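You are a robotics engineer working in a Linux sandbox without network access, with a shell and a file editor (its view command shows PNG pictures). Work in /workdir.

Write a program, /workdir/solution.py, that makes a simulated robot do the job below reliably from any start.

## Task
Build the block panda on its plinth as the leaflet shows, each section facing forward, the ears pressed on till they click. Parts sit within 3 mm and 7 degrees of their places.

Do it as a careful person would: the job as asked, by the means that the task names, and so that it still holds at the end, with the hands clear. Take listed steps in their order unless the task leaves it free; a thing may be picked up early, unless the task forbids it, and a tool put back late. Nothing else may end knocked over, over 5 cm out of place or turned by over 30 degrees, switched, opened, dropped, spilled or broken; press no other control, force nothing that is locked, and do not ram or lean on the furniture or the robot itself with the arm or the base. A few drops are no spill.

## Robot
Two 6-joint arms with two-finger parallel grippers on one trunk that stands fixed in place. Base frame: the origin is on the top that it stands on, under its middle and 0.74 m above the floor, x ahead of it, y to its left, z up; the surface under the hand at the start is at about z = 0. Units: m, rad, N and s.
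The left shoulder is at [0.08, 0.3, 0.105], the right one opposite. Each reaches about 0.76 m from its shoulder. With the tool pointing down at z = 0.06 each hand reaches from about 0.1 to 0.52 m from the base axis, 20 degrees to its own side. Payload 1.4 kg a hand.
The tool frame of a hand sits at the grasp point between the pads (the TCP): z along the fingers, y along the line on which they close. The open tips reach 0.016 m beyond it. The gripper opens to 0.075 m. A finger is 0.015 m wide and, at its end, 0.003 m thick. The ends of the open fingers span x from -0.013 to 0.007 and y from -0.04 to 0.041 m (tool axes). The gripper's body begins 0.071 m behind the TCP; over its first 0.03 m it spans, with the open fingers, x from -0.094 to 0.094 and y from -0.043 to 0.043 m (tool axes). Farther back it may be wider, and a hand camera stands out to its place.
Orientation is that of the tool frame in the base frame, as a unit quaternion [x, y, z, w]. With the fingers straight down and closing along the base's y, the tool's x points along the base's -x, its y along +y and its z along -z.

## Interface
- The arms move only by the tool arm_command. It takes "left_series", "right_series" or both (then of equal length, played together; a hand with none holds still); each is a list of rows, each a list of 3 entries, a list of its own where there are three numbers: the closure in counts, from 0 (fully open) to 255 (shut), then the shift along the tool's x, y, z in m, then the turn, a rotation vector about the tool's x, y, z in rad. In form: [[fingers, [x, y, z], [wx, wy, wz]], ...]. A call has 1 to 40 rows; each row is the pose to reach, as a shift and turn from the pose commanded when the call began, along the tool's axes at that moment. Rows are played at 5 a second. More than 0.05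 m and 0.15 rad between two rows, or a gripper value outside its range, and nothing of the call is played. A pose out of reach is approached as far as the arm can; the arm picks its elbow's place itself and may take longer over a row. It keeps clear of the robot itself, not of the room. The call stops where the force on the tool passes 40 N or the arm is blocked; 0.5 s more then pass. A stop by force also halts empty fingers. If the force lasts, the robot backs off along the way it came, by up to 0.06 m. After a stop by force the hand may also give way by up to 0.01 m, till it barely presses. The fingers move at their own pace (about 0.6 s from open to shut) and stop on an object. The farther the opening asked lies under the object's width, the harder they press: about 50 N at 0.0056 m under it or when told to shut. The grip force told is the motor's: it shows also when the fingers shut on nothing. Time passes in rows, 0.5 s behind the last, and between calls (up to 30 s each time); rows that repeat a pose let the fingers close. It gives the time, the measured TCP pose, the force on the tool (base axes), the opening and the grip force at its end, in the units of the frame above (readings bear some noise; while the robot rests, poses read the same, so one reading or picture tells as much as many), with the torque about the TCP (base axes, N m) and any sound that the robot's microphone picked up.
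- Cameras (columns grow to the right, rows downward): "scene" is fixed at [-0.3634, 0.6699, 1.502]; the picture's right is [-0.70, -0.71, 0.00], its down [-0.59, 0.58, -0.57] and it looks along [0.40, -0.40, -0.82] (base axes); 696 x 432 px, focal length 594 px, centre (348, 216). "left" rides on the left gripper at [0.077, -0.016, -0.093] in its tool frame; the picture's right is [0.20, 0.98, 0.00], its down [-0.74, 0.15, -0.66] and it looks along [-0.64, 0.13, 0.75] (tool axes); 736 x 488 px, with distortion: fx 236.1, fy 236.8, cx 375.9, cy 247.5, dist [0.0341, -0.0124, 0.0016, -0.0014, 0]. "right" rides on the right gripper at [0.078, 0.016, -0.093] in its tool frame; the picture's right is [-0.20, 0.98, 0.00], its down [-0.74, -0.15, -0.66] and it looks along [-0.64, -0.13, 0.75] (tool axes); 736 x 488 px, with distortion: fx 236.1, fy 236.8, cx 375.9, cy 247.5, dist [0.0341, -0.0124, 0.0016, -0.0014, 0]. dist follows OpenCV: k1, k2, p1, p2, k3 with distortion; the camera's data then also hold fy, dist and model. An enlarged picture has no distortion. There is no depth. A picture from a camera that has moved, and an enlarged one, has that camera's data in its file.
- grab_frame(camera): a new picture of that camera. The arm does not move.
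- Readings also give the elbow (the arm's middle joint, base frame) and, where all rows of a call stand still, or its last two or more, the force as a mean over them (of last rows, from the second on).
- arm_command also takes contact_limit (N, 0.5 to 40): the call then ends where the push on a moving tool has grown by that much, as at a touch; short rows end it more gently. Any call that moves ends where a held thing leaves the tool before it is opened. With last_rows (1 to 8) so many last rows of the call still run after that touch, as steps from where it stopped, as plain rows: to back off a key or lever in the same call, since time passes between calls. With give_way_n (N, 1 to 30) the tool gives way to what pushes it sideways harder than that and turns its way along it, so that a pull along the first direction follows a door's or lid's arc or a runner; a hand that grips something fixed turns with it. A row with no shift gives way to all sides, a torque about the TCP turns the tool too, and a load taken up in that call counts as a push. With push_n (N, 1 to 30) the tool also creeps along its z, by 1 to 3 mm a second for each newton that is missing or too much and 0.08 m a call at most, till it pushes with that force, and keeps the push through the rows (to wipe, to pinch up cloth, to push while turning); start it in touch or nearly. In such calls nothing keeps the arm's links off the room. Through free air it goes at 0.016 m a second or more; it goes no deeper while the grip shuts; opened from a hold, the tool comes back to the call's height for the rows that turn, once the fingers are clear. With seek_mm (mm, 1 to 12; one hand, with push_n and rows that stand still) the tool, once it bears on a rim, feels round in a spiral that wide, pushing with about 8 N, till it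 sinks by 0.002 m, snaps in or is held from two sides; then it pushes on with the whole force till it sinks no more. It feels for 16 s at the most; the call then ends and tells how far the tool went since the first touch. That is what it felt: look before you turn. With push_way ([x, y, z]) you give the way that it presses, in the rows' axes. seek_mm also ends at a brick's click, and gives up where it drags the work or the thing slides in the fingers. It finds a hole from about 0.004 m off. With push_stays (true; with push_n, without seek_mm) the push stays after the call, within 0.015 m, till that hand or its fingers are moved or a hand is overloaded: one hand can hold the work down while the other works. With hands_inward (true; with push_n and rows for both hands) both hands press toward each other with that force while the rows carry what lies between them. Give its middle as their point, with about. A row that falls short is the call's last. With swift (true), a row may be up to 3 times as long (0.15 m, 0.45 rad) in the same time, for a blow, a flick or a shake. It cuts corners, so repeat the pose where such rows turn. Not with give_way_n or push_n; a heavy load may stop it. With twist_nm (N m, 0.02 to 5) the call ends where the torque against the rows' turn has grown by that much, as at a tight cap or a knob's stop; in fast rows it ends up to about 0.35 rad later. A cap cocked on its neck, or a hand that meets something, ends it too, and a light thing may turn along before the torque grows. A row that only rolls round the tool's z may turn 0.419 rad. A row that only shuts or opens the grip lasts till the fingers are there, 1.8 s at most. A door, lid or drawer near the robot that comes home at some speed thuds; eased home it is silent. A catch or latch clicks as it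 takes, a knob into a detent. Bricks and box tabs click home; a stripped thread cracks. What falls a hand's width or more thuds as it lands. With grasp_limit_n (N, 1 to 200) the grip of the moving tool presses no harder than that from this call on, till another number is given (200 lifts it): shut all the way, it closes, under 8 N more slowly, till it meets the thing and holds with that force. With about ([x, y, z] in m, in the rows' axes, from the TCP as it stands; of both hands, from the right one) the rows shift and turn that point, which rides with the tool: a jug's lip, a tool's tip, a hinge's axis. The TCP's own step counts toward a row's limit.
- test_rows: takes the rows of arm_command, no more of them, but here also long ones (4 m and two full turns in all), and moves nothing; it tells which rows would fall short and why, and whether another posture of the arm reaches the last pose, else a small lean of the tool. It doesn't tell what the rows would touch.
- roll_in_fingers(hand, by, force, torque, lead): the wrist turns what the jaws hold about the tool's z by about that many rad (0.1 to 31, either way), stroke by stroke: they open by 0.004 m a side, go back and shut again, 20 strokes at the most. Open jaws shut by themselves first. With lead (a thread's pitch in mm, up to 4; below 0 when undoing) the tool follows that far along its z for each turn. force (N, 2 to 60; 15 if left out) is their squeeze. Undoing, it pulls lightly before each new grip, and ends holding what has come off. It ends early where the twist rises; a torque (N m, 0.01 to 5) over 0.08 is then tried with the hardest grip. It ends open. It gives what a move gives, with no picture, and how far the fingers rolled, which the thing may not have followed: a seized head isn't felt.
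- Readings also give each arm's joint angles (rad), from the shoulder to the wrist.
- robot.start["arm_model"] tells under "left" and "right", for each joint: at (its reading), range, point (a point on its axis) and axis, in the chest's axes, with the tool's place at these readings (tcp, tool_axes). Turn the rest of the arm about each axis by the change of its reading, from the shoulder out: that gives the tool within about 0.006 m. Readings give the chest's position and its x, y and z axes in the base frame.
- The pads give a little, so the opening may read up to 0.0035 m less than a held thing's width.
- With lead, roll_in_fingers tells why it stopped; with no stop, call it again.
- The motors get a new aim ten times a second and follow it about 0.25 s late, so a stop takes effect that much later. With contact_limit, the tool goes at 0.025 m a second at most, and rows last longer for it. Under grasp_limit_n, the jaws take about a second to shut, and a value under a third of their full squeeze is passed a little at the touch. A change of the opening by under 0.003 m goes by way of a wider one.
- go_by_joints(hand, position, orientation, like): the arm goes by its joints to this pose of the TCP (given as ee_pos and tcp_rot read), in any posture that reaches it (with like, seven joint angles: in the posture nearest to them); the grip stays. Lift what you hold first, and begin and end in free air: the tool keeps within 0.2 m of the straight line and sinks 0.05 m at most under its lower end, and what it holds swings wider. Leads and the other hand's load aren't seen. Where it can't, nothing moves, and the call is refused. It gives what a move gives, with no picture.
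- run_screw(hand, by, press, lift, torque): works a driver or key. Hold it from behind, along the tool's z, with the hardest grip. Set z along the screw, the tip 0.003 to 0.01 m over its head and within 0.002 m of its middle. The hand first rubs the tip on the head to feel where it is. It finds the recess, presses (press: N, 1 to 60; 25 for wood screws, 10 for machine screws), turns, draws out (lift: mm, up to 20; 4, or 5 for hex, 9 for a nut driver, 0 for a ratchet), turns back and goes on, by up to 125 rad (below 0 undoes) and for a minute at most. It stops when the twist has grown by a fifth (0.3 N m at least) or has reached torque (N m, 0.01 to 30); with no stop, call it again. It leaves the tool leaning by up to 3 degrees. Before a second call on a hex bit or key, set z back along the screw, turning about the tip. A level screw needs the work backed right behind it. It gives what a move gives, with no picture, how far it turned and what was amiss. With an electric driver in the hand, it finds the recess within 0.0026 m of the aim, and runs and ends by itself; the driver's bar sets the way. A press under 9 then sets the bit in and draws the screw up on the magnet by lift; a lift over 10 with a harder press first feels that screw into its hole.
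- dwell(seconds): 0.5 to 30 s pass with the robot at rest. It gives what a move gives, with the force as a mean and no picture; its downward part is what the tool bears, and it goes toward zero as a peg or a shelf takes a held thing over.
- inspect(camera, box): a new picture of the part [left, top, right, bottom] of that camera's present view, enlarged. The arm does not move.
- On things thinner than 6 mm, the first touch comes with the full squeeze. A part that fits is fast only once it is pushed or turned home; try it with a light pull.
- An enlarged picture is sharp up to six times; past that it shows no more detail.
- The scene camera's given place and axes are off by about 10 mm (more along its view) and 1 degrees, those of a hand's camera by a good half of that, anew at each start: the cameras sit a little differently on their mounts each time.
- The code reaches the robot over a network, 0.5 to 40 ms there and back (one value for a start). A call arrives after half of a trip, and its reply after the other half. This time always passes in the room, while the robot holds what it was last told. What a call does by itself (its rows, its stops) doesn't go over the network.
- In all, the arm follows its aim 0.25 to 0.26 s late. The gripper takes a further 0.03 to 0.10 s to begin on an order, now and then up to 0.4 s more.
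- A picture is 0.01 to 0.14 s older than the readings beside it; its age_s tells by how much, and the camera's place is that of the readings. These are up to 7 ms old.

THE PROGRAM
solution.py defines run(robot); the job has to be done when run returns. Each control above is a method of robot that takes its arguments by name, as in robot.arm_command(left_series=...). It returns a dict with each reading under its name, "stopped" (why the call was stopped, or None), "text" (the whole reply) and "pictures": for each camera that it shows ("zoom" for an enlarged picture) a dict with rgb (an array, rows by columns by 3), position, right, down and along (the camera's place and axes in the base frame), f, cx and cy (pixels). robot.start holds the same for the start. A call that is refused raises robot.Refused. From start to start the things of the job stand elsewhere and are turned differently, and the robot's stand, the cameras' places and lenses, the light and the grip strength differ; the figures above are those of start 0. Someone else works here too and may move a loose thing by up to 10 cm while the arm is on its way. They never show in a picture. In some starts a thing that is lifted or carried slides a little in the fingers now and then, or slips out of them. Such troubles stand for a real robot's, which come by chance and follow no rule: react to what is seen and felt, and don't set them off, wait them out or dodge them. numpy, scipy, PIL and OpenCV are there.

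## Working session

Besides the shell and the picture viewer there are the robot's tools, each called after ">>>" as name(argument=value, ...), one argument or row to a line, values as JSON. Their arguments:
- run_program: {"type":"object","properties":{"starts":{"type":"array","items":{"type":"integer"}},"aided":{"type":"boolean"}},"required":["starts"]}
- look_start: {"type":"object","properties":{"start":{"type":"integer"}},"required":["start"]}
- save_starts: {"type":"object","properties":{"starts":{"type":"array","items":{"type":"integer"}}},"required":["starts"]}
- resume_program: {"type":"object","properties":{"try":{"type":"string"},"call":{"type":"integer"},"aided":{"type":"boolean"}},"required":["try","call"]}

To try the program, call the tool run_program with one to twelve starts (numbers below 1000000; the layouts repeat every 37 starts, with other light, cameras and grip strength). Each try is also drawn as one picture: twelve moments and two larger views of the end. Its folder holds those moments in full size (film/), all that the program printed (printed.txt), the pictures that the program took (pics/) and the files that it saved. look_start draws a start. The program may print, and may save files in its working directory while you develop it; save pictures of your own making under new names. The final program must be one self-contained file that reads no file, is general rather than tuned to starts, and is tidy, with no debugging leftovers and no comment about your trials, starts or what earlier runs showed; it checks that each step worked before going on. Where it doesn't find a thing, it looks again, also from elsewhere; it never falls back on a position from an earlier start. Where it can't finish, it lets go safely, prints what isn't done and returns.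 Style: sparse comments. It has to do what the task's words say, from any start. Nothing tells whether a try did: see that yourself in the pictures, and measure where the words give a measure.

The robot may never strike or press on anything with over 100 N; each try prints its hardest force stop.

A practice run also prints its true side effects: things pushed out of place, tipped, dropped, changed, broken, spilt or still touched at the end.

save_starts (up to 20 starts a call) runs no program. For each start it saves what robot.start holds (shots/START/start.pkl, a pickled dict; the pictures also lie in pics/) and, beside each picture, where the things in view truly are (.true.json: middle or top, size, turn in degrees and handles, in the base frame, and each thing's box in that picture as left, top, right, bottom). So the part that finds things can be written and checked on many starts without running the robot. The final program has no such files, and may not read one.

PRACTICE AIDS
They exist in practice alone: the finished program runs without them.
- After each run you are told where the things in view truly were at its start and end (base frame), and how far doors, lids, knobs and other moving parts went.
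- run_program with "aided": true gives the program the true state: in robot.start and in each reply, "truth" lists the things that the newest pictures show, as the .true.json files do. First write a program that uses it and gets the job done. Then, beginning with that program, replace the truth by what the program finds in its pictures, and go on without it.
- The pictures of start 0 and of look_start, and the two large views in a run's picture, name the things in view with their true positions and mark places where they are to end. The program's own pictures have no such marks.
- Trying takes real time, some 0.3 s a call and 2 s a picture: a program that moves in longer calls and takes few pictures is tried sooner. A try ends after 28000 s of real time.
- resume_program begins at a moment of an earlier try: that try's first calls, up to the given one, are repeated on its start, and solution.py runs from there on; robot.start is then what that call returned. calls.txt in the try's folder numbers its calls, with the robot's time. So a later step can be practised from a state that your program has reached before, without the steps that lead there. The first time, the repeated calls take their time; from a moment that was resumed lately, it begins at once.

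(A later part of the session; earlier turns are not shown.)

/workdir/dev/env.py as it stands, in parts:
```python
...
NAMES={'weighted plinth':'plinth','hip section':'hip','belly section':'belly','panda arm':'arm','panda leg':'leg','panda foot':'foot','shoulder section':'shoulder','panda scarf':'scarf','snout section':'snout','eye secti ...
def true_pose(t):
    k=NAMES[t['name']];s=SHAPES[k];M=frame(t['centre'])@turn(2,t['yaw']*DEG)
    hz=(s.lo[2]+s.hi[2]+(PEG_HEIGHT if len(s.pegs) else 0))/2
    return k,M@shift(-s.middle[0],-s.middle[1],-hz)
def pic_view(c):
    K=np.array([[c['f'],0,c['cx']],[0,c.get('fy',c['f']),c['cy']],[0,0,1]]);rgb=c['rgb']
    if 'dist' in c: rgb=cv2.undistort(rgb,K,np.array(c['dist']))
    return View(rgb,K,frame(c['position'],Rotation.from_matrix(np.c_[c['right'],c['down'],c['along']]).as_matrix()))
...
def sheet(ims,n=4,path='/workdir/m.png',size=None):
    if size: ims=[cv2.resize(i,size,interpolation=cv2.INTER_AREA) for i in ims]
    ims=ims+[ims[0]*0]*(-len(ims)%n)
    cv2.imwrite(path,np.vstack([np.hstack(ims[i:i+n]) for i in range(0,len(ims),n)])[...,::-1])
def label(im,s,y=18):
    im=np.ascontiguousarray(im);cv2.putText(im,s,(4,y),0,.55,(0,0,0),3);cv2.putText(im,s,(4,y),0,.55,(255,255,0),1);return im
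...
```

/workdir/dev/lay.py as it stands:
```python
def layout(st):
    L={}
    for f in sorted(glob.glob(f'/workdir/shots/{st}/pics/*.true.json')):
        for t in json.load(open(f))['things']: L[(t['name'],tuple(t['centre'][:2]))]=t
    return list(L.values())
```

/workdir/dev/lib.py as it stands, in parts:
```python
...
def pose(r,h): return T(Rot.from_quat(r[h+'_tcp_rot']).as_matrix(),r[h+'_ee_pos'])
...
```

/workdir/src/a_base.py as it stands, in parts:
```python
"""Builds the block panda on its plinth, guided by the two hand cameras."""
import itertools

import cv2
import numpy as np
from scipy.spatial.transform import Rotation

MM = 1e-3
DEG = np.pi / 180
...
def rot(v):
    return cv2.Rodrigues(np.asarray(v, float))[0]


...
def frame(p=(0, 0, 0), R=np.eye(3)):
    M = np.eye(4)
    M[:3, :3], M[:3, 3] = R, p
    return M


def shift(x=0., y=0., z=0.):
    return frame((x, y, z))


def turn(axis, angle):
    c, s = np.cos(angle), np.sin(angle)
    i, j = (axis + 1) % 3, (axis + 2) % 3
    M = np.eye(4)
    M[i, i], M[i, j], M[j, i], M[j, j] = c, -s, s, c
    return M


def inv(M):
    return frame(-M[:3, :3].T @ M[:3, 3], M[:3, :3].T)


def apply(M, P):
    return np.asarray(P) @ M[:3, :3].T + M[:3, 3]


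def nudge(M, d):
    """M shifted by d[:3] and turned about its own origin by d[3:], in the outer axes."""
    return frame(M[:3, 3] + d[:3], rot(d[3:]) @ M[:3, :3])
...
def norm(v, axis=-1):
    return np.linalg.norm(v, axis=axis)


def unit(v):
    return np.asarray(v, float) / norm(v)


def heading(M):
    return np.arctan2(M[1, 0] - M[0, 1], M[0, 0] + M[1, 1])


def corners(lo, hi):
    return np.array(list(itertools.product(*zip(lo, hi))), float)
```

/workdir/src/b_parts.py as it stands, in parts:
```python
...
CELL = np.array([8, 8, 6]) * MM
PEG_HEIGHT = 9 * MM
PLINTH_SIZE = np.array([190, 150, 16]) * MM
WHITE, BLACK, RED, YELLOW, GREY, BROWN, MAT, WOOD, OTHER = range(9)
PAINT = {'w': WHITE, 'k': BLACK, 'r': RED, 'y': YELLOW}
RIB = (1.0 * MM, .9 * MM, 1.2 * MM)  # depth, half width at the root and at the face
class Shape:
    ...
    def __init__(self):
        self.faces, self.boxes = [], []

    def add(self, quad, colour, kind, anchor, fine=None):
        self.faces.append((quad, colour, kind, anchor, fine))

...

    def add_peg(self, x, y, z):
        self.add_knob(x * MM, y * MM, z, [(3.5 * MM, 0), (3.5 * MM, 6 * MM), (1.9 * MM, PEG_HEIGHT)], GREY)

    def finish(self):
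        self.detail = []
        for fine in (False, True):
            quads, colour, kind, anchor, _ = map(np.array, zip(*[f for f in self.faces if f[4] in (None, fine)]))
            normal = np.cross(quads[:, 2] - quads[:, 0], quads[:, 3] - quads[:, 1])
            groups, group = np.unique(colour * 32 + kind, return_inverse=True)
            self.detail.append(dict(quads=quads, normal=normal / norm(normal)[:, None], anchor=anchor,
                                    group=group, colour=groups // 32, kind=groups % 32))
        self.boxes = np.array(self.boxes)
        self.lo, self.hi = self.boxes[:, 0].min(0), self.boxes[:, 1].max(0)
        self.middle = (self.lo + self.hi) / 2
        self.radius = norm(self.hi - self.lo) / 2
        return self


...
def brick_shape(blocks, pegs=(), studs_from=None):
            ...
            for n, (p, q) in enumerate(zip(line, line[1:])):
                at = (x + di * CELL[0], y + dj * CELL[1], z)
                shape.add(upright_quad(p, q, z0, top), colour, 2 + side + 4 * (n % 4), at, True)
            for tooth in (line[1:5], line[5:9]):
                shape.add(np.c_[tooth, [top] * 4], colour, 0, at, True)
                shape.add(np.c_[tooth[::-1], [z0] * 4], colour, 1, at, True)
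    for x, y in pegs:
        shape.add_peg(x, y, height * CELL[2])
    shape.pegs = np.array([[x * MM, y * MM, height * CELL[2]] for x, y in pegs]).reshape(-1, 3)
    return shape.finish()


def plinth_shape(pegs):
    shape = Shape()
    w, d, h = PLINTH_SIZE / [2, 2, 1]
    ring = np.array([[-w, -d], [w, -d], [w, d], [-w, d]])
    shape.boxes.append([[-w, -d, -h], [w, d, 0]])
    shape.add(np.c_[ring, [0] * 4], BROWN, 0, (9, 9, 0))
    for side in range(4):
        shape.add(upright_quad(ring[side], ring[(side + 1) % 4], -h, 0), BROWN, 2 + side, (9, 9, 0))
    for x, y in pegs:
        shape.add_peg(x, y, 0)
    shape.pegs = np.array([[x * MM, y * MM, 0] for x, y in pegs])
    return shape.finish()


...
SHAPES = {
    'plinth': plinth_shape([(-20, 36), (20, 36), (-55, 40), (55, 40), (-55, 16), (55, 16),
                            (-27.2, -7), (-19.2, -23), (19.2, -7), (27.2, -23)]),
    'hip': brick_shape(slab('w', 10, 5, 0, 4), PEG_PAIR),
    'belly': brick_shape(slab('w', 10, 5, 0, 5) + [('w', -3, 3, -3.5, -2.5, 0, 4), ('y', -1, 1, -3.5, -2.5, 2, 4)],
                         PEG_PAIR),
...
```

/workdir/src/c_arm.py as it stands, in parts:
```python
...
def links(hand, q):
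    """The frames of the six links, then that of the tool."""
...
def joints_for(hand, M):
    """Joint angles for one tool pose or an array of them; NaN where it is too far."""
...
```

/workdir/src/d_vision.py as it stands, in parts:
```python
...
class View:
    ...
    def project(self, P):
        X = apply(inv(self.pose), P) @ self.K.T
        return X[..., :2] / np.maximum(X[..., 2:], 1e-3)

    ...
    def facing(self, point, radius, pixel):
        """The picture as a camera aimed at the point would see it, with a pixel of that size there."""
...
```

View /workdir/m.png

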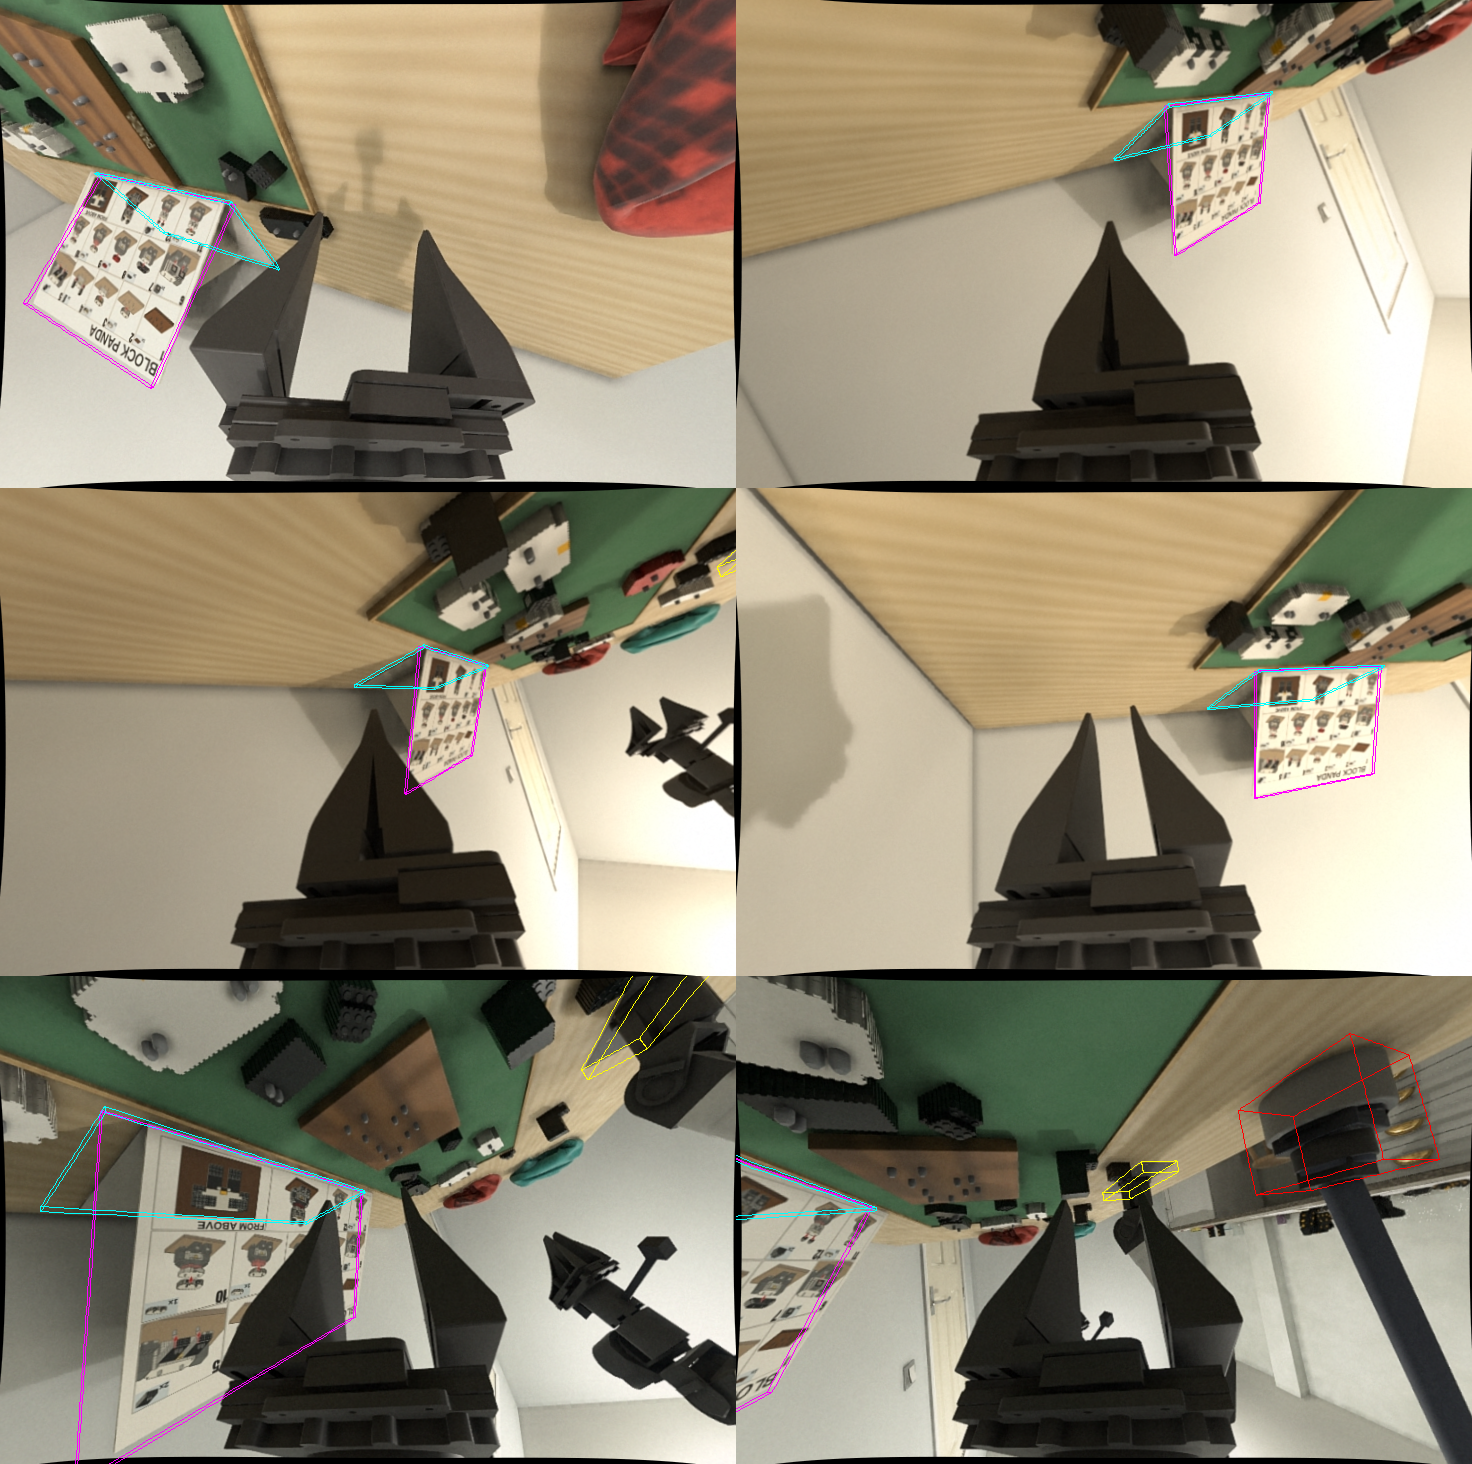

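```bash
cd /workdir; python - <<'E'
s=open('src/b_parts.py').read()
s=s.replace("""        self.boxes = np.array(self.boxes)
        self.lo, self.hi = self.boxes[:, 0].min(0), self.boxes[:, 1].max(0)
""","""        self.boxes, self.pegs = np.array(self.boxes), np.array(self.pegs).reshape(-1, 3)
        self.lo, self.hi = self.boxes[:, 0].min(0), self.boxes[:, 1].max(0)
        self.hull = np.array([*self.boxes, *[p + PEG_BOX for p in self.pegs]])
        self.corners = np.concatenate([corners(*box) for box in self.hull])
""")
s=s.replace("self.faces, self.boxes = [], []","self.faces, self.boxes, self.pegs = [], [], []")
s=s.replace("""    def add_peg(self, x, y, z):
""","""    def add_peg(self, x, y, z):
        self.pegs.append([x * MM, y * MM, z])
""")
s=s.replace("""    shape.pegs = np.array([[x * MM, y * MM, height * CELL[2]] for x, y in pegs]).reshape(-1, 3)
""","").replace("""    shape.pegs = np.array([[x * MM, y * MM, 0] for x, y in pegs])
""","")
s=s.replace("PEG_HEIGHT = 9 * MM\n","PEG_HEIGHT = 9 * MM\nPEG_BOX = np.array([[-3, -3, 0], [3, 3, 9]]) * MM\n")
s+='''
Step = collections.namedtuple('Step', 'kind place base aside')


def step(kind, x, y, z, base, aside=(0, 0)):
    return Step(kind, shift(x * MM, y * MM, z * MM), base, np.array([*aside, 0]) * MM)


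# The leaflet: the place on the plinth's top, the step that it rests on, and the side from which it comes.
STEPS = [step('plinth', 0, 0, 0, None), step('hip', 0, 36, 0, 0), step('belly', 0, 36, 24, 1),
         step('arm', -55, 28, 0, 0, (-10, 0)), step('arm', 55, 28, 0, 0, (10, 0)),
         step('leg', -23.2, -23, 0, 0, (0, -10)), step('leg', 23.2, -23, 0, 0, (0, -10)),
         step('foot', -23.2, -39, 18, 5), step('foot', 23.2, -39, 18, 6),
         step('shoulder', 0, 36, 54, 2), step('scarf', 0, 36, 78, 9), step('snout', 0, 32, 96, 10),
         step('eyes', 0, 32, 120, 11), step('head', 0, 32, 144, 12),
         step('ear', -32, 36, 162, 13), step('ear', 32, 36, 162, 13)]
HALF_TURN = turn(2, np.pi)
SYMMETRIC = ('hip', 'shoulder', 'ear')
'''
open('src/b_parts.py','w').write(s)
s=open('src/a_base.py').read()
s=s.replace("import itertools\n","import collections\nimport functools\nimport itertools\n")
s=s.replace('''def apply(M, P):
    return np.asarray(P) @ M[:3, :3].T + M[:3, 3]
''','''def apply(M, P):
    """Points moved by one pose, or by each of an array of poses."""
    if M.ndim > 2:
        return P @ M[..., :3, :3].swapaxes(-1, -2) + M[..., None, :3, 3]
    return np.asarray(P) @ M[:3, :3].T + M[:3, 3]
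''')
s+='''

def spaced(a, b, step):
    return np.linspace(a, b, int(np.ceil(np.max(abs(np.subtract(b, a))) / step - 1e-6)) + 1)


def skin(lo, hi, step):
    """Points all over the outside of a box."""
    P = np.array(list(itertools.product(*[spaced(a, b, step) for a, b in zip(lo, hi)])))
    return P[(np.isclose(P, lo) | np.isclose(P, hi)).any(1)]
'''
open('src/a_base.py','w').write(s)
E
cat > src/e_room.py <<'E'
# ---------------------------------------------------------------- keeping clear

def balls(points, radius):
    points = np.reshape(points, (-1, 3))
    return np.c_[points, np.full(len(points), radius)]


def moved(M, B):
    P = apply(M, B[:, :3])
    return np.concatenate([P, np.broadcast_to(B[:, 3:], P.shape[:-1] + (1,))], -1)


def finger_balls():
    out = []
    for z in np.array([16, 11, 5, -1, -7, -13, -21, -30, -39, -48, -56, -70]) * MM:
        a, b, t = [np.interp(-z, -FINGER[:, 0], column) for column in FINGER.T[1:]]
        step = 7 * MM + (16 * MM - z) / 10
        out += [balls([[x, t, z] for x in spaced(a, b, step)], (16 * MM - z) / 40),
                balls([[x, 0, z] for x in spaced(a, b, 2.5 * step)], 0)]
    return np.concatenate(out)


FINGER_BALLS = finger_balls()
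BODY_BALLS = np.r_[balls([[x, y, -.082] for x in spaced(-.084, -.004, .02) for y in spaced(-.04, .04, .02)], .018),
                   balls(spaced([-.044, 0, -.115], [-.044, 0, -.175], .02), .038), balls([-.08, 0, -.115], .028)]
CAMERA_BALLS = np.r_[balls([.085, -.017, -.102], .02), balls(spaced([-.01, 0, -.117], [.07, -.015, -.107], .012), .01)]
LINK_BALLS = {1: balls(spaced([0, 0, 0], [0, 0, UPPER_ARM], .04), .045),
              2: np.r_[balls(spaced([.04, 0, .05], [FOREARM[0], 0, FOREARM[1]], .035), .045), balls([0, 0, 0], .055)],
              3: balls([[0, 0, -.035], [0, 0, -WRIST], [.06, 0, -WRIST]], .045)}


def hand_balls(hand, gap):
    finger = FINGER_BALLS + [0, gap / 2, 0, 0]
    return np.r_[finger, finger * [1, -1, 1, 1], BODY_BALLS, CAMERA_BALLS * [1, SIDE[hand], 1, 1]]


@functools.lru_cache(None)
def part_balls(shape):
    return balls(np.r_[skin(shape.lo, shape.hi, .012), shape.pegs + [0, 0, PEG_HEIGHT]], 1 * MM)


def solid(pose, lo, hi, rounding=0.):
    """A rounded box as one row: axes, middle, half size, rounding."""
    lo, hi = np.array(lo, float), np.array(hi, float)
    return np.r_[pose[:3, :3].ravel(), apply(pose, (lo + hi) / 2), (hi - lo) / 2, rounding]


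def solids(shape, pose):
    return [solid(pose, lo, hi, RIB[0] * (k < len(shape.boxes)) / 2) for k, (lo, hi) in enumerate(shape.hull)]


def box_distance(P, S):
    """From each of the points to each of the solids."""
    R = S[:, :9].reshape(-1, 3, 3)
    d = abs(P @ R - S[:, None, 9:12] @ R) - S[:, None, 12:15]
    return np.sqrt((np.maximum(d, 0) ** 2).sum(2)) + np.minimum(d.max(2), 0) - S[:, 15:]


def clearance(B, S, enough=.03):
    """How far a set of balls, or each of an array of such sets, is from the solids."""
    flat = B.reshape(-1, 4)
    out = np.full(len(flat), enough)
    lo, hi = flat[:, :3].min(0), flat[:, :3].max(0)
    reach = flat[:, 3].max() + enough
    half = (abs(S[:, :9]).reshape(-1, 3, 3) @ S[:, 12:15, None])[..., 0] + S[:, 15:] + reach
    near = ((S[:, 9:12] + half > lo) & (S[:, 9:12] - half < hi)).all(1)
    if len(flat) < 1000:
        if near.any():
            out = np.minimum(out, box_distance(flat[:, :3], S[near]).min(0) - flat[:, 3])
    else:
        x, y, z, r = np.ascontiguousarray(flat.T)
        for s, h in zip(S[near], half[near] - reach + enough):
            k = np.flatnonzero((z - r < s[11] + h[2]) & (abs(x - s[9]) - r < h[0]) & (abs(y - s[10]) - r < h[1]))
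            out[k] = np.minimum(out[k], box_distance(flat[k, :3], s[None])[0] - r[k])
    return out.reshape(B.shape[:-1]).min(-1)


HERE = np.eye(4)
STAND = [solid(HERE, (-2, -2, -1), (2, 2, 0)),
         solid(HERE, (-.012, -.012, -.1), (.012, .012, .06), .038), solid(HERE, (-.1, 0, .1), (0, 0, .7), .025),
         *[solid(shift(.06, y), *box) for y in (.3, -.3) for box in
           [((-.037, -.101, 0), (.037, .101, .012)), ((0, 0, 0), (0, 0, .1), .055)]]]
MAT_SIZE = np.array([.32, .79, .009])
RIM_WIDTH, RIM_HEIGHT = 6 * MM, 13 * MM
LEAFLET_WIDTH, LEAFLET_LENGTH, LEAFLET_LEAN = .42, .3, 25 * DEG


def mat_solids(pose):
    w, d = MAT_SIZE[:2] / 2
    rims = [solid(pose @ turn(2, k * np.pi / 2), (a, -b - RIM_WIDTH, 0), (a + RIM_WIDTH, b + RIM_WIDTH, RIM_HEIGHT))
            for k, (a, b) in enumerate([(w, d), (d, w)] * 2)]
    return rims + [solid(pose, (-w, -d, 0), (w, d, MAT_SIZE[2]))]


def leaflet_solids(pose, extra=0.):
    """The leaflet's frame lies at the middle of its foot, with x to its back."""
    w = LEAFLET_WIDTH / 2 + extra
    return [solid(pose @ turn(1, LEAFLET_LEAN), (0, -w, 0), (.01, w, LEAFLET_LENGTH), 3 * MM),
            solid(pose, (0, -w, 0), (.19, w, .006)), solid(pose, (.08, -w, 0), (.19, w, .17))]


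class Thing:
    def __init__(self, kind, pose):
        self.kind, self.shape, self.pose = kind, SHAPES[kind], pose
        self.step = None

    def middle(self):
        return apply(self.pose, self.shape.middle)

    def upright(self):
        return self.pose[2, 2] > .9


class Room:
    """What is known to stand on the table."""

    def __init__(self):
        self.things, self.clutter = [], []
        self.mat = self.leaflet = None

    def obstacles(self, without=(), extra=()):
        out = STAND + self.clutter + list(extra)
        if self.mat is not None:
            out += mat_solids(self.mat)
        out += leaflet_solids(shift(.46), .6) if self.leaflet is None else leaflet_solids(self.leaflet)
        return np.array(out + [s for t in self.things if t not in without for s in solids(t.shape, t.pose)])

    def level(self, point):
        """The height of the surface there."""
        on_mat = self.mat is not None and (abs(apply(inv(self.mat), point))[:2] < MAT_SIZE[:2] / 2).all()
        return MAT_SIZE[2] * on_mat


class Chain:
    """An arm's geometry. Its joint angles are the true ones: the readings plus the zero offsets."""

    def __init__(self, hand):
        self.hand, self.offsets = hand, np.zeros(6)
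        self.q = np.array([-.6, -.55, 2.05, .9, np.pi / 2, 0])
        self.gap, self.other = WIDEST, None

    def tool(self, q=None):
        return links(self.hand, self.q if q is None else q)[-1]

    def slack(self, q):
        """How far the joints are from their limits, and the elbow from being straight."""
        r = q - self.offsets
        return np.nan_to_num(np.minimum(np.minimum(r - JOINT_LOW, JOINT_HIGH - r).min(-1), (q[..., 2] - .5) / 2), nan=-9)

    def lean(self, q):
        return np.maximum(np.nan_to_num(q[..., 3]) - self.offsets[3] - JOINT_HIGH[3] + .01, 0)

    def solve(self, M, pivot=None):
        """Joints for the pose, leaning outward about the pivot as far as the wrist's limit asks; and that lean."""
        pivot, total = M[:3, 3] if pivot is None else pivot, 0
        for _ in range(12):
            q = joints_for(self.hand, M)
            over = self.lean(q)
            if over < 2e-3:
                break
            pan = -SIDE[self.hand] * q[0]
            M = frame(pivot) @ frame(R=rot(np.array([np.sin(pan), -np.cos(pan), 0]) * over * .7)) @ frame(-pivot) @ M
            total += over * .7
        return (q if self.slack(q) > 0 else None), total

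    def body(self, q, gap, load=None):
        L = links(self.hand, q)
        hand = hand_balls(self.hand, gap)
        return moved(L[-1], hand if load is None else np.r_[hand, load]), [moved(L[k], b) for k, b in LINK_BALLS.items()]

    def outline(self):
        """The whole arm as a few solids."""
        L = links(self.hand, self.q)
        return [solid(L[1], (0, 0, 0), (0, 0, UPPER_ARM), .05), solid(L[2], (0, 0, .02), (FOREARM[0], 0, FOREARM[1]), .045),
                solid(L[3], (0, 0, -WRIST), (.06, 0, 0), .045), solid(L[6], (-.08, -.04, -.18), (.085, .04, 0), .025)]

    def clear(self, q, gap, S, load=None):
        hand, (upper, *rest) = self.body(q, gap, load)
        own = solid(links(self.hand, q)[1], (0, 0, 0), (0, 0, UPPER_ARM), .04)
        return min(clearance(hand, np.r_[S, [own]]), clearance(np.concatenate([upper[3:], *rest]), S))
E
cat > src/f_plan.py <<'E'
# ---------------------------------------------------------------- planning

PAD = np.array([-1, 0, 9]) * MM
PLAY = 4.5 * MM  # between an open finger and the part
HOVER = 24 * MM
Plan = collections.namedtuple('Plan', 'arm grasp width play goal')


@functools.lru_cache(None)
def grasps(shape):
    """Tool poses in the part's frame with both pads flat on it, and the width between the pads."""
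    poses, widths = [], []
    spins = np.array([turn(1, a) for a in np.arange(0, 360, 6) * DEG]) @ frame(-PAD)

    def stations(k):
        inner = shape.middle[k] + np.arange(-16, 17, 8) * MM
        ends = [e for d in (3.5 * MM, 6 * MM, 12 * MM) for e in (shape.lo[k] + d, shape.hi[k] - d)]
        every = np.unique(np.round(np.r_[inner, ends], 5))
        return every[abs(every - shape.middle[k]) < 25 * MM]

    for axis in range(3):
        plane = [(axis + 1) % 3, (axis + 2) % 3]
        for spot in itertools.product(*map(stations, plane)):
            spans = set()
            for p in spot + corners((-3 * MM,) * 2, (3 * MM,) * 2):
                under = shape.boxes[((shape.boxes[:, 0, plane] < p) & (p < shape.boxes[:, 1, plane])).all(1), :, axis]
                spans.add((under.min(), under.max()) if len(under) else (0, 1))
            lo, hi = spans.pop()
            if spans or hi - lo > 60 * MM:
                continue
            centre = np.roll([(lo + hi) / 2, *spot], axis)
            for sign in (1, -1):
                poses.append(frame(centre, np.roll(np.diag([sign, sign, 1]), axis - 1, 0)) @ spins)
                widths += [hi - lo] * len(spins)
    return np.concatenate(poses), np.array(widths)


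def tilt_of(M):
    """How far the tool is tilted from straight down, counted positive with the camera on the low side."""
    return np.arctan2(-M[..., 2, 0], -M[..., 2, 2])


def rise_above(shape, pose, tool):
    """The lift that takes the finger tips well over the part."""
    return apply(pose, shape.corners)[:, 2].max() - tool[2, 3] + 30 * MM


def grasp_costs(arm, shape, pose, S, play, margin, lean=0., rises=(0, HOVER), among=None):
    """The cost of each grasp of the part at that pose; infinite where it won't do."""
    G, width = grasps(shape)
    cost = np.full(len(G), np.inf)
    k = np.arange(len(G)) if among is None else np.flatnonzero(among)
    M = pose @ G[k]
    keep = (abs(M[:, 2, 1]) < .3) & (M[:, 2, 2] < -.3)
    k, M = k[keep], M[keep]
    q = joints_for(arm.hand, shift(z=rises[0]) @ M)
    over = arm.lean(q) * .7
    high = joints_for(arm.hand, shift(z=rises[1]) @ M)
    q[:, 3] = high[:, 3] = np.minimum(q[:, 3], 1)
    slack = np.minimum(arm.slack(q), arm.slack(high))
    keep = (slack > 4 * DEG) & (over <= lean)
    k, M, over, slack = k[keep], M[keep], over[keep], slack[keep]
    free = np.zeros(len(k))
    for w in np.unique(width[k]):
        B = hand_balls(arm.hand, w + 2 * play)
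        same = np.flatnonzero(width[k] == w)
        for sample in (B[::-9], B):
            if len(same):
                free[same] = clearance(moved(M[same], sample), S, 8 * MM)
                same = same[free[same] > margin]
    good = free > margin
    cost[k[good]] = (over / DEG + 5 * np.exp(-slack / (6 * DEG)) + 6 * np.exp(-free / (2.5 * MM)))[good]
    return cost


def hold_costs(shape, pose):
    """Grasps near the part's middle, deep enough and with the camera looking past it, are the best."""
    M = pose @ grasps(shape)[0]
    pad = apply(M, PAD[None])[:, 0]
    aside = pad - apply(pose, shape.middle)
    depth = apply(pose, corners(shape.lo, shape.hi))[:, 2].max() - pad[:, 2]
    return norm(aside[:, :2]) / (12 * MM) + 3 * np.exp(-depth / (5 * MM)) + ((tilt_of(M) - 18 * DEG) / (25 * DEG)) ** 2


def column_clear(arm, tool, rise, gap, S, margin, lean=0., load=None):
    """Whether the hand can go straight up from that pose, and down to it."""
    for z in spaced(0, rise, 12 * MM):
        q, leaning = arm.solve(shift(z=z) @ tool)
        if q is None or leaning > lean + z * 4 or arm.clear(q, gap, S, load) < margin:
            return False
    return True


class Planner:
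    def __init__(self, room, arms):
        self.room, self.arms = room, arms
        self.rng = np.random.default_rng(0)

    def station(self, arm, thing, pose, play, margin, lean=0., among=None, without=()):
        """Grasp costs for taking the part from that pose or leaving it there, and a closer check of one grasp."""
        S = self.room.obstacles((thing, *without))
        cost = grasp_costs(arm, thing.shape, pose, S, play, margin, lean, (6 * MM * (lean > 0), HOVER), among)
        S = np.r_[S, solids(thing.shape, pose)]
        G, width = grasps(thing.shape)

        @functools.lru_cache(None)
        def check(k):
            tool = pose @ G[k]
            return column_clear(arm, tool, rise_above(thing.shape, pose, tool), width[k] + 2 * play, S,
                                min(margin, play - 2 * MM) - .3 * MM, lean)
        return cost, check

    def options(self, thing, goals, play, margin, lean, without=()):
        """For each arm: the grasps at the part's present pose, and those at each goal."""
        for arm in self.arms:
            take = self.station(arm, thing, thing.pose, play, margin, without=without)
            yield arm, take, goals

    def direct(self, thing, goals, play, margin, lean, without=()):
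        """The best way to one of the goals with a single grasp."""
        ranked = []
        for arm in self.arms:
            take, can_take = self.station(arm, thing, thing.pose, play, margin, without=without)
            for goal in goals if np.isfinite(take).any() else ():
                leave, can_leave = self.station(arm, thing, goal, play, margin, lean, np.isfinite(take))
                cost = take + leave + hold_costs(thing.shape, goal)
                ranked += [(cost[k], k, arm, goal, can_take, can_leave) for k in np.argsort(cost)[:150] if cost[k] < np.inf]
        for _, k, arm, goal, can_take, can_leave in sorted(ranked, key=lambda r: r[0]):
            if can_take(k) and can_leave(k):
                return Plan(arm, grasps(thing.shape)[0][k], grasps(thing.shape)[1][k], play, goal)
        return None
E
cat > dev/t12.py <<'E'
exec(open('/workdir/dev/env.py').read());exec(open('/workdir/dev/lay.py').read())
def room_of(st):
    L=layout(st);room=Room()
    room.things=[Thing(*true_pose(t)) for t in L if t['name'] in NAMES]
    best=None
    for x in (.345,.295):
        for y in np.arange(-.145,.31,.05):
            room.mat=shift(x,y);e=sum(abs(apply(t.pose,t.shape.corners)[:,2].min()-room.level(t.middle()))>.004 for t in room.things)+abs(y-room.things[0].pose[1,3])*3+abs(x+.02-room.things[0].pose[0,3])*3
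            if best is None or e<best[0]: best=(e,x,y)
    room.mat=shift(*best[1:]);room.leaflet=shift(best[1]+.19,best[2])
    for t in room.things: t.pose[2,3]+=room.level(t.middle())-apply(t.pose,t.shape.corners)[:,2].min()
    return room
if __name__=='__main__':
  for st in range(20):
    room=room_of(st);arms=[Chain(h) for h in HANDS];P=Planner(room,arms);pl=room.things[0];out=[];t0=time.time()
    for n,s in enumerate(STEPS[1:],1):
        goal=pl.pose@s.place;res='----';c=[t for t in room.things if t.kind==s.kind and t.step is None]
        if not c: room.things.append(Thing(s.kind,goal));room.things[-1].step=n;out.append('none');continue
        for tier,(play,margin,lean) in enumerate([(4.5*MM,2.5*MM,1*DEG),(3*MM,1.2*MM,5*DEG)]):
            for t in c:
                p=P.direct(t,[goal]+[goal@HALF_TURN]*(s.kind in SYMMETRIC),play,margin,lean)
                if p: break
            if p: res='%s%s%d'%('*'*tier,p.arm.hand[0],round(tilt_of(p.goal@p.grasp)/DEG));break
        else:
            res='-'+''.join(a.hand[0] for a in arms if np.isfinite(P.station(a,t,t.pose,play,margin)[0]).any())+'/'+''.join(a.hand[0] for a in arms if np.isfinite(P.station(a,t,goal,play,margin,lean)[0]).any())
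        t.pose=goal;t.step=n;out.append(res)
    print('%2d'%st,' '.join('%-6s'%o for o in out),round(time.time()-t0,1))
E
python dev/t12.py
```

```text
 0 l18    r24    l12    r30    r18    -l/lr  l18    -r/lr  l18    r24    l18    -r/lr  r36    l30    r48    2.3
 1 l36    r18    r24    r18    r18    r18    r18    r6     l42    -lr/lr l-36   r24    -r/lr  r24    r42    1.9
 2 l24    l48    l12    r-6    l18    r18    l18    r12    l42    r24    -l/lr  -/lr   r42    l48    r48    1.5
 3 l18    l18    l6     -lr/lr l18    l-6    l18    none   l18    l12    l18    l36    l24    l24    l18    1.5
 4 l24    r24    l24    -r/lr  r30    r18    l18    *r-12  l30    r12    l36    -r/lr  r30    r42    l48    2.0
 5 r30    r18    r24    r24    r12    r18    -/lr   none   l42    r18    r30    r30    r-18   r36    -l/lr  1.6
 6 r24    r30    l24    r24    l18    r18    l18    none   l36    -r/lr  -lr/lr r36    r42    r48    r42    1.6
 7 l18    l18    l18    l18    l6     -l/l   l12    l18    l24    l12    l6     l30    -lr/lr l12    -l/lr  2.2
 8 r18    r24    l18    r24    l18    r18    l18    r18    l30    r24    r48    r30    r30    l48    none   1.7
 9 r24    -r/lr  l24    r-12   l18    -r/lr  l6     r12    l30    r30    l36    r30    r-24   l48    r48    1.7
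10 l6     l6     l24    l18    l18    -lr/lr l12    l24    l18    l18    l0     -/lr   -r/lr  l18    l48    1.9
11 *l0    -lr/lr l-12   l18    l24    l-30   l6     r12    l24    l36    l24    r42    -r/lr  l36    *r42   1.9
12 l18    l24    l24    r30    l18    l18    l18    l12    l12    l24    l0     l42    l30    l36    l30    1.5
13 l18    l6     l24    -l/lr  l12    -lr/lr l12    none   l18    -lr/lr -l/lr  l24    -lr/l  *l6    -l/lr  2.8
14 l24    r24    l24    r24    r12    -lr/lr l18    none   l24    -r/lr  -l/lr  -r/lr  -r/lr  l36    r42    1.9
15 l18    r18    -lr/lr none   l18    r18    l24    l0     *l30   r6     l30    r18    r-18   r42    l-24   1.9
16 l18    -/lr   l12    l18    l18    -lr/lr l18    l0     l18    none   l6     l42    l36    l18    l18    1.9
17 l18    r18    l12    r18    l24    r18    r18    r24    l24    r12    -l/lr  r24    r24    r42    r30    1.7
18 l18    r30    l24    l0     l18    r18    l18    r18    l42    l30    l-12   r48    l30    l36    l42    1.6
19 r18    r0     l30    r0     l18    l30    l24    r0     l42    r-6    -l/lr  r30    r30    r42    r36    1.5
```

```bash
cd /workdir; python - <<'E'
s=open('src/f_plan.py').read()
a=s.index('    def options(');b=s.index('    def direct(')
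s=s[:a]+s[b:]
a=s.index('    def direct(')
s=s[:a]+'''    def usable(self, thing, poses, care, lean=0., without=()):
        """For each arm that has any, the best grasps of the part at one of these poses, with their costs."""
        found = {}
        for arm in self.arms:
            best = np.full(len(grasps(thing.shape)[1]), np.inf)
            for pose in poses:
                cost, check = self.station(arm, thing, pose, care, lean, without=without)
                cost = cost + hold_costs(thing.shape, pose)
                for k in varied(thing.shape, cost, 60):
                    if check(k):
                        best[k] = min(best[k], cost[k])
            if np.isfinite(best).any():
                found[arm] = best
        return found

    def direct(self, thing, goals, care):
        """The best way to one of the goals with a single grasp."""
        ranked = []
        for arm in self.arms:
            take, can_take = self.station(arm, thing, thing.pose, care)
            for goal in goals if np.isfinite(take).any() else ():
                leave, can_leave = self.station(arm, thing, goal, care, care.lean, np.isfinite(take))
                cost = take + leave + hold_costs(thing.shape, goal)
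                ranked += [(cost[k], k, arm, goal, can_take, can_leave) for k in varied(thing.shape, cost, 100)]
        for cost, k, arm, goal, can_take, can_leave in sorted(ranked, key=lambda r: r[0]):
            if can_take(k) and can_leave(k):
                return Plan(arm, *[a[k] for a in grasps(thing.shape)], care.play, goal, cost)
        return None

    def resting_places(self, thing, avoid):
        """Upright poses in free spots of the table, the roomy and near ones first."""
        spots = np.array([(x, y, self.room.level((x, y, 0))) for x in spaced(.08, .48, .02) for y in spaced(-.5, .6, .02)])
        spots = np.array([p for p in spots if self.room.seen_free(p, thing)])
        turns = np.array([turn(2, a) @ shift(*-thing.shape.middle[:2]) for a in np.arange(0, 360, 30) * DEG])
        poses = (np.array([frame(p) for p in spots])[:, None] @ turns).reshape(-1, 4, 4)
        rim = balls(skin([*thing.shape.lo[:2], 8 * MM], [*thing.shape.hi[:2], 8 * MM], .012), 0)
        rim = rim[(np.isclose(rim[:, :2], thing.shape.lo[:2]) | np.isclose(rim[:, :2], thing.shape.hi[:2])).any(1)]
        S = self.room.obstacles([thing], avoid)
        S = S[(S[:, 12:14].min(1) < .15)]
        P = moved(poses, rim)
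        P[..., 2] = 12 * MM
        free = clearance(P, S, .04)
        cost = 2 * np.exp(-(free - .01) / .012) + norm(poses[:, :3, 3] - thing.middle()) / .25
        cost += self.rng.random(len(cost))
        order = np.argsort(cost)
        order = order[free[order] > .011]
        return poses[order], cost[order]

    def by_table(self, thing, goals, care, avoid=()):
        """A move to a free spot, from which one of the goals (if there are any) can then be reached."""
        takes = self.usable(thing, [thing.pose], care)
        leaves = self.usable(thing, goals, care, care.lean) if takes and goals else {}
        if not takes or goals and not leaves:
            return None
        G, width = grasps(thing.shape)
        poses, costs = self.resting_places(thing, avoid)
        for sets in (takes, leaves) if goals else (takes,):
            reach = np.zeros(len(poses), bool)
            for arm, cost in sets.items():
                for k in varied(thing.shape, cost, 12):
                    reach |= arm.slack(joints_for(arm.hand, poses @ G[k])) > 10 * DEG
            poses, costs = poses[reach], costs[reach]

        def best_at(pose, sets):
            ranked = []
            for arm, before in sets.items():
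                cost, check = self.station(arm, thing, pose, care, among=np.isfinite(before))
                ranked += [(cost[k] + before[k], k, arm, check) for k in np.flatnonzero(cost < np.inf)]
            return next((r[:3] for r in sorted(ranked, key=lambda r: r[0])[:8] if r[3](r[1])), None)

        plans = []
        for pose, cost in zip(poses[:500], costs):
            second = best_at(pose, leaves) if goals else (0,)
            first = second and best_at(pose, takes)
            if first:
                plans.append(Plan(first[2], G[first[1]], width[first[1]], care.play, pose, cost + first[0] + second[0]))
            if len(plans) == 12:
                break
        return min(plans, key=lambda p: p.cost, default=None)

    def clearing(self, thing, care, depth=2):
        """A neighbour that is in the way of every grasp, and a move that takes it away."""
        near = sorted((t for t in self.room.things if t.step is None and t is not thing),
                      key=lambda t: norm(t.middle() - thing.middle()))[:4]
        avoid = [solid(frame(thing.middle()), (0, 0, -.1), (0, 0, .1), .12)]
        for group in [*itertools.combinations(near, 1), *itertools.combinations(near, 2), near]:
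            if self.usable(thing, [thing.pose], care, without=group):
                for other in group:
                    plan = self.by_table(other, [], care, avoid)
                    move = (other, plan) if plan else depth > 1 and self.clearing(other, care, depth - 1)
                    if move:
                        return move
        return None

    def next_move(self, parts, goals_of):
        """Which thing to move next and how, so as to get one of the parts to its goal; and whether that is the goal."""
        for care in CARES:
            for final, way in ((True, self.direct), (False, self.by_table)):
                moves = [(t, way(t, goals_of(t), care), final) for t in parts]
                moves = [m for m in moves if m[1]]
                if moves:
                    return min(moves, key=lambda m: m[1].cost)
        for care, thing in itertools.product(CARES, parts):
            move = not self.usable(thing, [thing.pose], care) and self.clearing(thing, care)
            if move:
                return (*move, False)
        return None

    def route(self, arm, goal, gap, load=None, without=()):
        """Joint angles to pass through, on straight lines, on the way to the goal."""
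        S = self.room.obstacles(without, arm.other.outline())
        ends = [arm.q, goal]
        tight = [arm.clear(q, gap, S, load) for q in ends]
        places = [arm.tool(q)[:3, 3] for q in ends]

        def passable(a, b):
            points = spaced(a, b, 2.5 * DEG)
            for q in points[np.argsort(np.arange(len(points)) * .618 % 1)]:
                p = arm.tool(q)[:3, 3]
                need = min([.016] + [c - 1.5 * MM + norm(p - e) * .1 for c, e in zip(tight, places)])
                if arm.clear(q, gap, S, load) < need:
                    return False
            return True

        nodes = list(ends)
        for q, z in itertools.product(ends, (.025, .05, .09, .14, .2)):
            M = arm.tool(q)
            inward = unit([.06, .3 * SIDE[arm.hand], 0] - M[:3, 3] * [1, 1, 0])
            nodes += [arm.solve(frame(inward * z * k + [0, 0, z]) @ M)[0] for k in (0, .6)]
        nodes = [q for q in nodes if q is not None]
        known = {}
        for more in (0, 30, 60):
            for _ in range(more):
                q = ends[0] + self.rng.random() * (ends[1] - ends[0]) + self.rng.normal(size=6) * .35
                q[1:3] = self.rng.uniform([-.9, 1.5], [.3, 2.1])
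                if arm.slack(q) > 0 and arm.clear(q, gap, S, load) > .02:
                    nodes.append(q)
            Q = np.array(nodes)
            length = norm((Q[:, None] - Q) * [1, 1.5, 1.5, .7, .5, .3]) + .15
            for _ in range(400):
                for (i, j), ok in known.items():
                    if not ok:
                        length[i, j] = length[j, i] = 0
                before = dijkstra(length, indices=0, return_predecessors=True)[1]
                if before[1] < 0:
                    break
                path = [1]
                while path[0]:
                    path.insert(0, before[path[0]])
                for edge in map(tuple, map(sorted, zip(path, path[1:]))):
                    if edge not in known:
                        known[edge] = passable(*Q[list(edge)])
                    if not known[edge]:
                        break
                else:
                    return Q[path[1:]]
        return None
'''
s=s.replace('''    def station(self, arm, thing, pose, play, margin, lean=0., among=None, without=()):
        """Grasp costs for taking the part from that pose or leaving it there, and a closer check of one grasp."""
''','''    def station(self, arm, thing, pose, care, lean=0., among=None, without=()):
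        """Grasp costs for taking the part from that pose or leaving it there, and a closer check of one grasp."""
        play, margin, _ = care
''')
s=s.replace('''PLAY = 4.5 * MM  # between an open finger and the part
HOVER = 24 * MM
Plan = collections.namedtuple('Plan', 'arm grasp width play goal')
''','''HOVER = 24 * MM
Plan = collections.namedtuple('Plan', 'arm grasp width play goal cost')
# Play between an open finger and the part, margin to other things, and lean of a part as it is put on.
Care = collections.namedtuple('Care', 'play margin lean')
CARES = [Care(4.5 * MM, 2.5 * MM, 1 * DEG), Care(3 * MM, 1.2 * MM, 4 * DEG), Care(2.2 * MM, 0, 8 * DEG)]
''')
s=s.replace('''def tilt_of(''','''def varied(shape, cost, count):
    """The cheapest grasps, with those of a direction that is already among them put further back."""
    G = grasps(shape)[0]
    order = np.argsort(cost)[:np.isfinite(cost).sum()]
    used, rank = collections.Counter(), []
    for k, key in zip(order, map(tuple, np.round(np.c_[G[order, :3, 1], G[order, :3, 2] * 3]))):
        rank.append(cost[k] + .7 * used[key])
        used[key] += 1
    return order[np.argsort(rank)[:count]]


def tilt_of(''')
open('src/f_plan.py','w').write(s)
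s=open('src/a_base.py').read()
s=s.replace("from scipy.spatial","from scipy.sparse.csgraph import dijkstra\nfrom scipy.spatial")
open('src/a_base.py','w').write(s)
s=open('src/e_room.py').read()
s=s.replace('''

class Chain:''','''
    def seen_free(self, point, thing):
        return True


class Chain:''')
s=s.replace("np.array([-.6, -.55, 2.05, .9, np.pi / 2, 0])","PARKED")
s=s.replace('''

class Chain:''','''

PARKED = np.array([-.7, -.9, 2.1, .9, np.pi / 2, 0])


class Chain:''')
open('src/e_room.py','w').write(s)
s=open('dev/t12.py').read()
s=s[:s.index("if __name__")]+'''if __name__=='__main__':
  rng=np.random.default_rng(int(sys.argv[1]))
  for st in map(int,sys.argv[2:] or range(20)):
    room=room_of(st);arms=[Chain(h) for h in HANDS];P=Planner(room,arms);pl=room.things[0];out=[];t0=time.time()
    for a,b in zip(arms,arms[::-1]): a.other=b;a.offsets=rng.normal(size=6)*2*DEG*(sys.argv[1]!='0')
    for n,s in enumerate(STEPS[1:],1):
        goal=pl.pose@s.place;res='';c=[t for t in room.things if t.kind==s.kind and t.step is None]
        if not c: room.things.append(Thing(s.kind,goal));room.things[-1].step=n;out.append('none');continue
        for _ in range(5):
            m=P.next_move(c,lambda t:[goal]+[goal@HALF_TURN]*(s.kind in SYMMETRIC))
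            if not m: t=c[0];res+='FAIL'+str(t.middle().round(2));break
            t,p,final=m;a=p.arm;res+='*'*[c_.play for c_ in CARES].index(p.play)+('' if t in c else '('+t.kind+')')+a.hand[0]
            tool=t.pose@p.grasp;q=a.solve(shift(z=rise_above(t.shape,t.pose,tool))@tool)[0]
            r=P.route(a,q,p.width+2*p.play);res+='!' if r is None else str(len(r))
            a.q=a.solve(shift(z=.02)@tool)[0]
            q=a.solve(frame(apply(frame(R=goal[:3,:3]),s.aside)*final+[0,0,HOVER])@p.goal@p.grasp)[0]
            r=None if q is None else P.route(a,q,p.width,moved(inv(p.grasp),part_balls(t.shape)),[t]);res+='!' if r is None else str(len(r))
            t.pose=p.goal;tool=t.pose@p.grasp;a.q=a.solve(shift(z=rise_above(t.shape,t.pose,tool))@tool)[0]
            r=P.route(a,PARKED,p.width+2*p.play);res+='!' if r is None else '';a.q=PARKED
            if final: break
        t.pose=goal;t.step=n;out.append(res)
    print('%2d'%st,' '.join(out),round(time.time()-t0,1),flush=True)
'''
open('dev/t12.py','w').write(s)
E
python dev/t12.py 0 0 1 2 3 4 5 6 7 8 9 > dev/o1.txt 2>&1 & python dev/t12.py 0 10 11 12 13 14 15 16 17 18 19 > dev/o2.txt 2>&1; wait; cat dev/o1.txt dev/o2.txt
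```

```text
 0 l!2 r32 r23 l22 r21 l22l13 l32 r22r32 l22 r23 l22 r21r22 r32 r22 l3! 16.2
 1 l23 r12 r24 r32 r43 r33 r32 r22 l33 l32r33 l23 r12 r21r22 r32 r43 14.7
 2 l22 l32 l22 r32 r21 l22 l22 r22 l12 r23 l22l23 FAIL[ 0.59 -0.31  0.01] r34 l23 r43 11.7
 3 l23 l23 l12 r33l32 l32 l23 l32 none l12 l32 l12 l42 l33 l23 l!3 10.5
 4 l21 r22 l33 r23r12 r22 r33 l22 r31r22 l32 r22 l22 r22r13 r13 r32 l32 14.6
 5 r22 r32 r13 r22 r23 r33 FAIL[ 0.6  -0.33  0.01] none l33 r32 r32 r12 r12 r22 l11r53 11.8
 6 r22 r32 l22 r22 l32 r21 l22 none l12 FAIL[ 0.58 -0.3   0.01] **l23 r13 r23 r33! r32 8.5
 7 l23 l21 l23 l2! l22 l11l12 l32 l33 l12 l22 l12 l32! r21l22! l42 l12l12! 14.4
 8 r32 r32 r22 r32r32 r22 l23 l22 r32 l22 r33 r32 r13 r23 l33 none 12.1
 9 r32 FAIL[ 0.62 -0.37  0.02] l22 r22 l23 FAIL[ 0.15 -0.31  0.01] r32 r22 l13 r22 l33 r12 r12 l22 r33 11.6
10 l22 l32 l33 l13 l22 l22l23 l22 l22 l12 l32 l12 **r22l32 r31l33 l33 l3! 17.2
11 *l22 r23l22 l32 r22 l32 l23 l32 l32 l12 l32 l22 r23 r31l42 l23 r21l53 16.8
12 l23 l22 l22 r22 l32 l32 l22 l23 l12 l22 l3! l42 l33 l!3 l23 10.0
13 l23 l22 l2! l12l12 l13 l!!l!3 l23 none l12 *l31l33 l12l12 l42 r21l32 l!2l32 l11l22 27.6
14 l21 r32 l22 r31 r22 l31l42 l22 none l12 *r31r22 **l12l22 r21r12 r11r22 l43 l2! 19.8
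15 l22 r12 r22r33 none r24 l22 l32 l32 *l13 r22 l22 r12 r12 r22 l32 10.7
16 l22 FAIL[ 0.55 -0.07  0.02] l34 l33 l13 l32l32 l32 l43 l12 none l12 l43 l43 l32 l23 12.5
17 l22 r32 r22 l22 r23 l34 r33 r13 l22 r32 l22l22 r23 r22 r33 r!3 12.7
18 l32 r13 l22 l32 l13 r32 l23 r22 l13 l32 l13 r33 l33 l33 l34 11.0
19 r22 r22 l21 r12 l32 l32 l21 r22 l22 r13 l22r33 r22 r23 r32 r22 11.1
```

```bash
cd /workdir; cat > dev/t13.py <<'E'
exec(open('/workdir/dev/t12.py').read().split("if __name__")[0])
def wire(im,view,s,col):
    c=corners(-s[12:15],s[12:15])@s[:9].reshape(3,3).T+s[9:12]
    for a in range(8):
        for b in (1,2,4):
            if not a&b:
                P=np.linspace(c[a],c[a|b],40);P=P[apply(inv(view.pose),P)[:,2]>.02]
                if len(P)>1: cv2.polylines(im,[view.project(P).astype(np.int32)],False,col)
if __name__=='__main__':
  ims=[]
  for st,p in ((2,[.59,-.31,0]),(5,[.6,-.33,0]),(6,[.58,-.3,0]),(9,[.62,-.37,0]),(9,[.15,-.31,0]),(16,[.55,-.07,0])):
    room=room_of(st);s=pickle.load(open(f'shots/{st}/start.pkl','rb'));v=pic_view(s['pictures']['scene']).facing(np.array(p),.25,1.1*MM);im=v.rgb.copy()
    for so in leaflet_solids(room.leaflet): wire(im,v,so,(255,0,255))
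    t=min(room.things,key=lambda t:norm(t.middle()-p));wire(im,v,solid(t.pose,t.shape.lo,t.shape.hi),(0,255,255))
    print(st,t.kind,t.middle(),heading(t.pose)/DEG,room.leaflet[:2,3],room.things[0].pose[:2,3]);ims.append(label(im,str(st)))
  sheet(ims,3)
E
python dev/t13.py
```

```text
2 eyes [ 0.589 -0.313  0.012] -93.0 [ 0.535 -0.045] [ 0.384 -0.021]
5 foot [ 0.596 -0.33   0.012] -4.0 [ 0.535 -0.095] [ 0.365 -0.095]
6 scarf [ 0.584 -0.295  0.009] -102.0 [0.535 0.005] [0.402 0.01 ]
9 belly [ 0.617 -0.37   0.015] 107.0 [ 0.535 -0.045] [ 0.381 -0.024]
9 leg [ 0.152 -0.314  0.009] 119.99999999999999 [ 0.535 -0.045] [ 0.381 -0.024]
16 belly [ 0.548 -0.068  0.015] 109.0 [0.535 0.205] [0.365 0.205]
```

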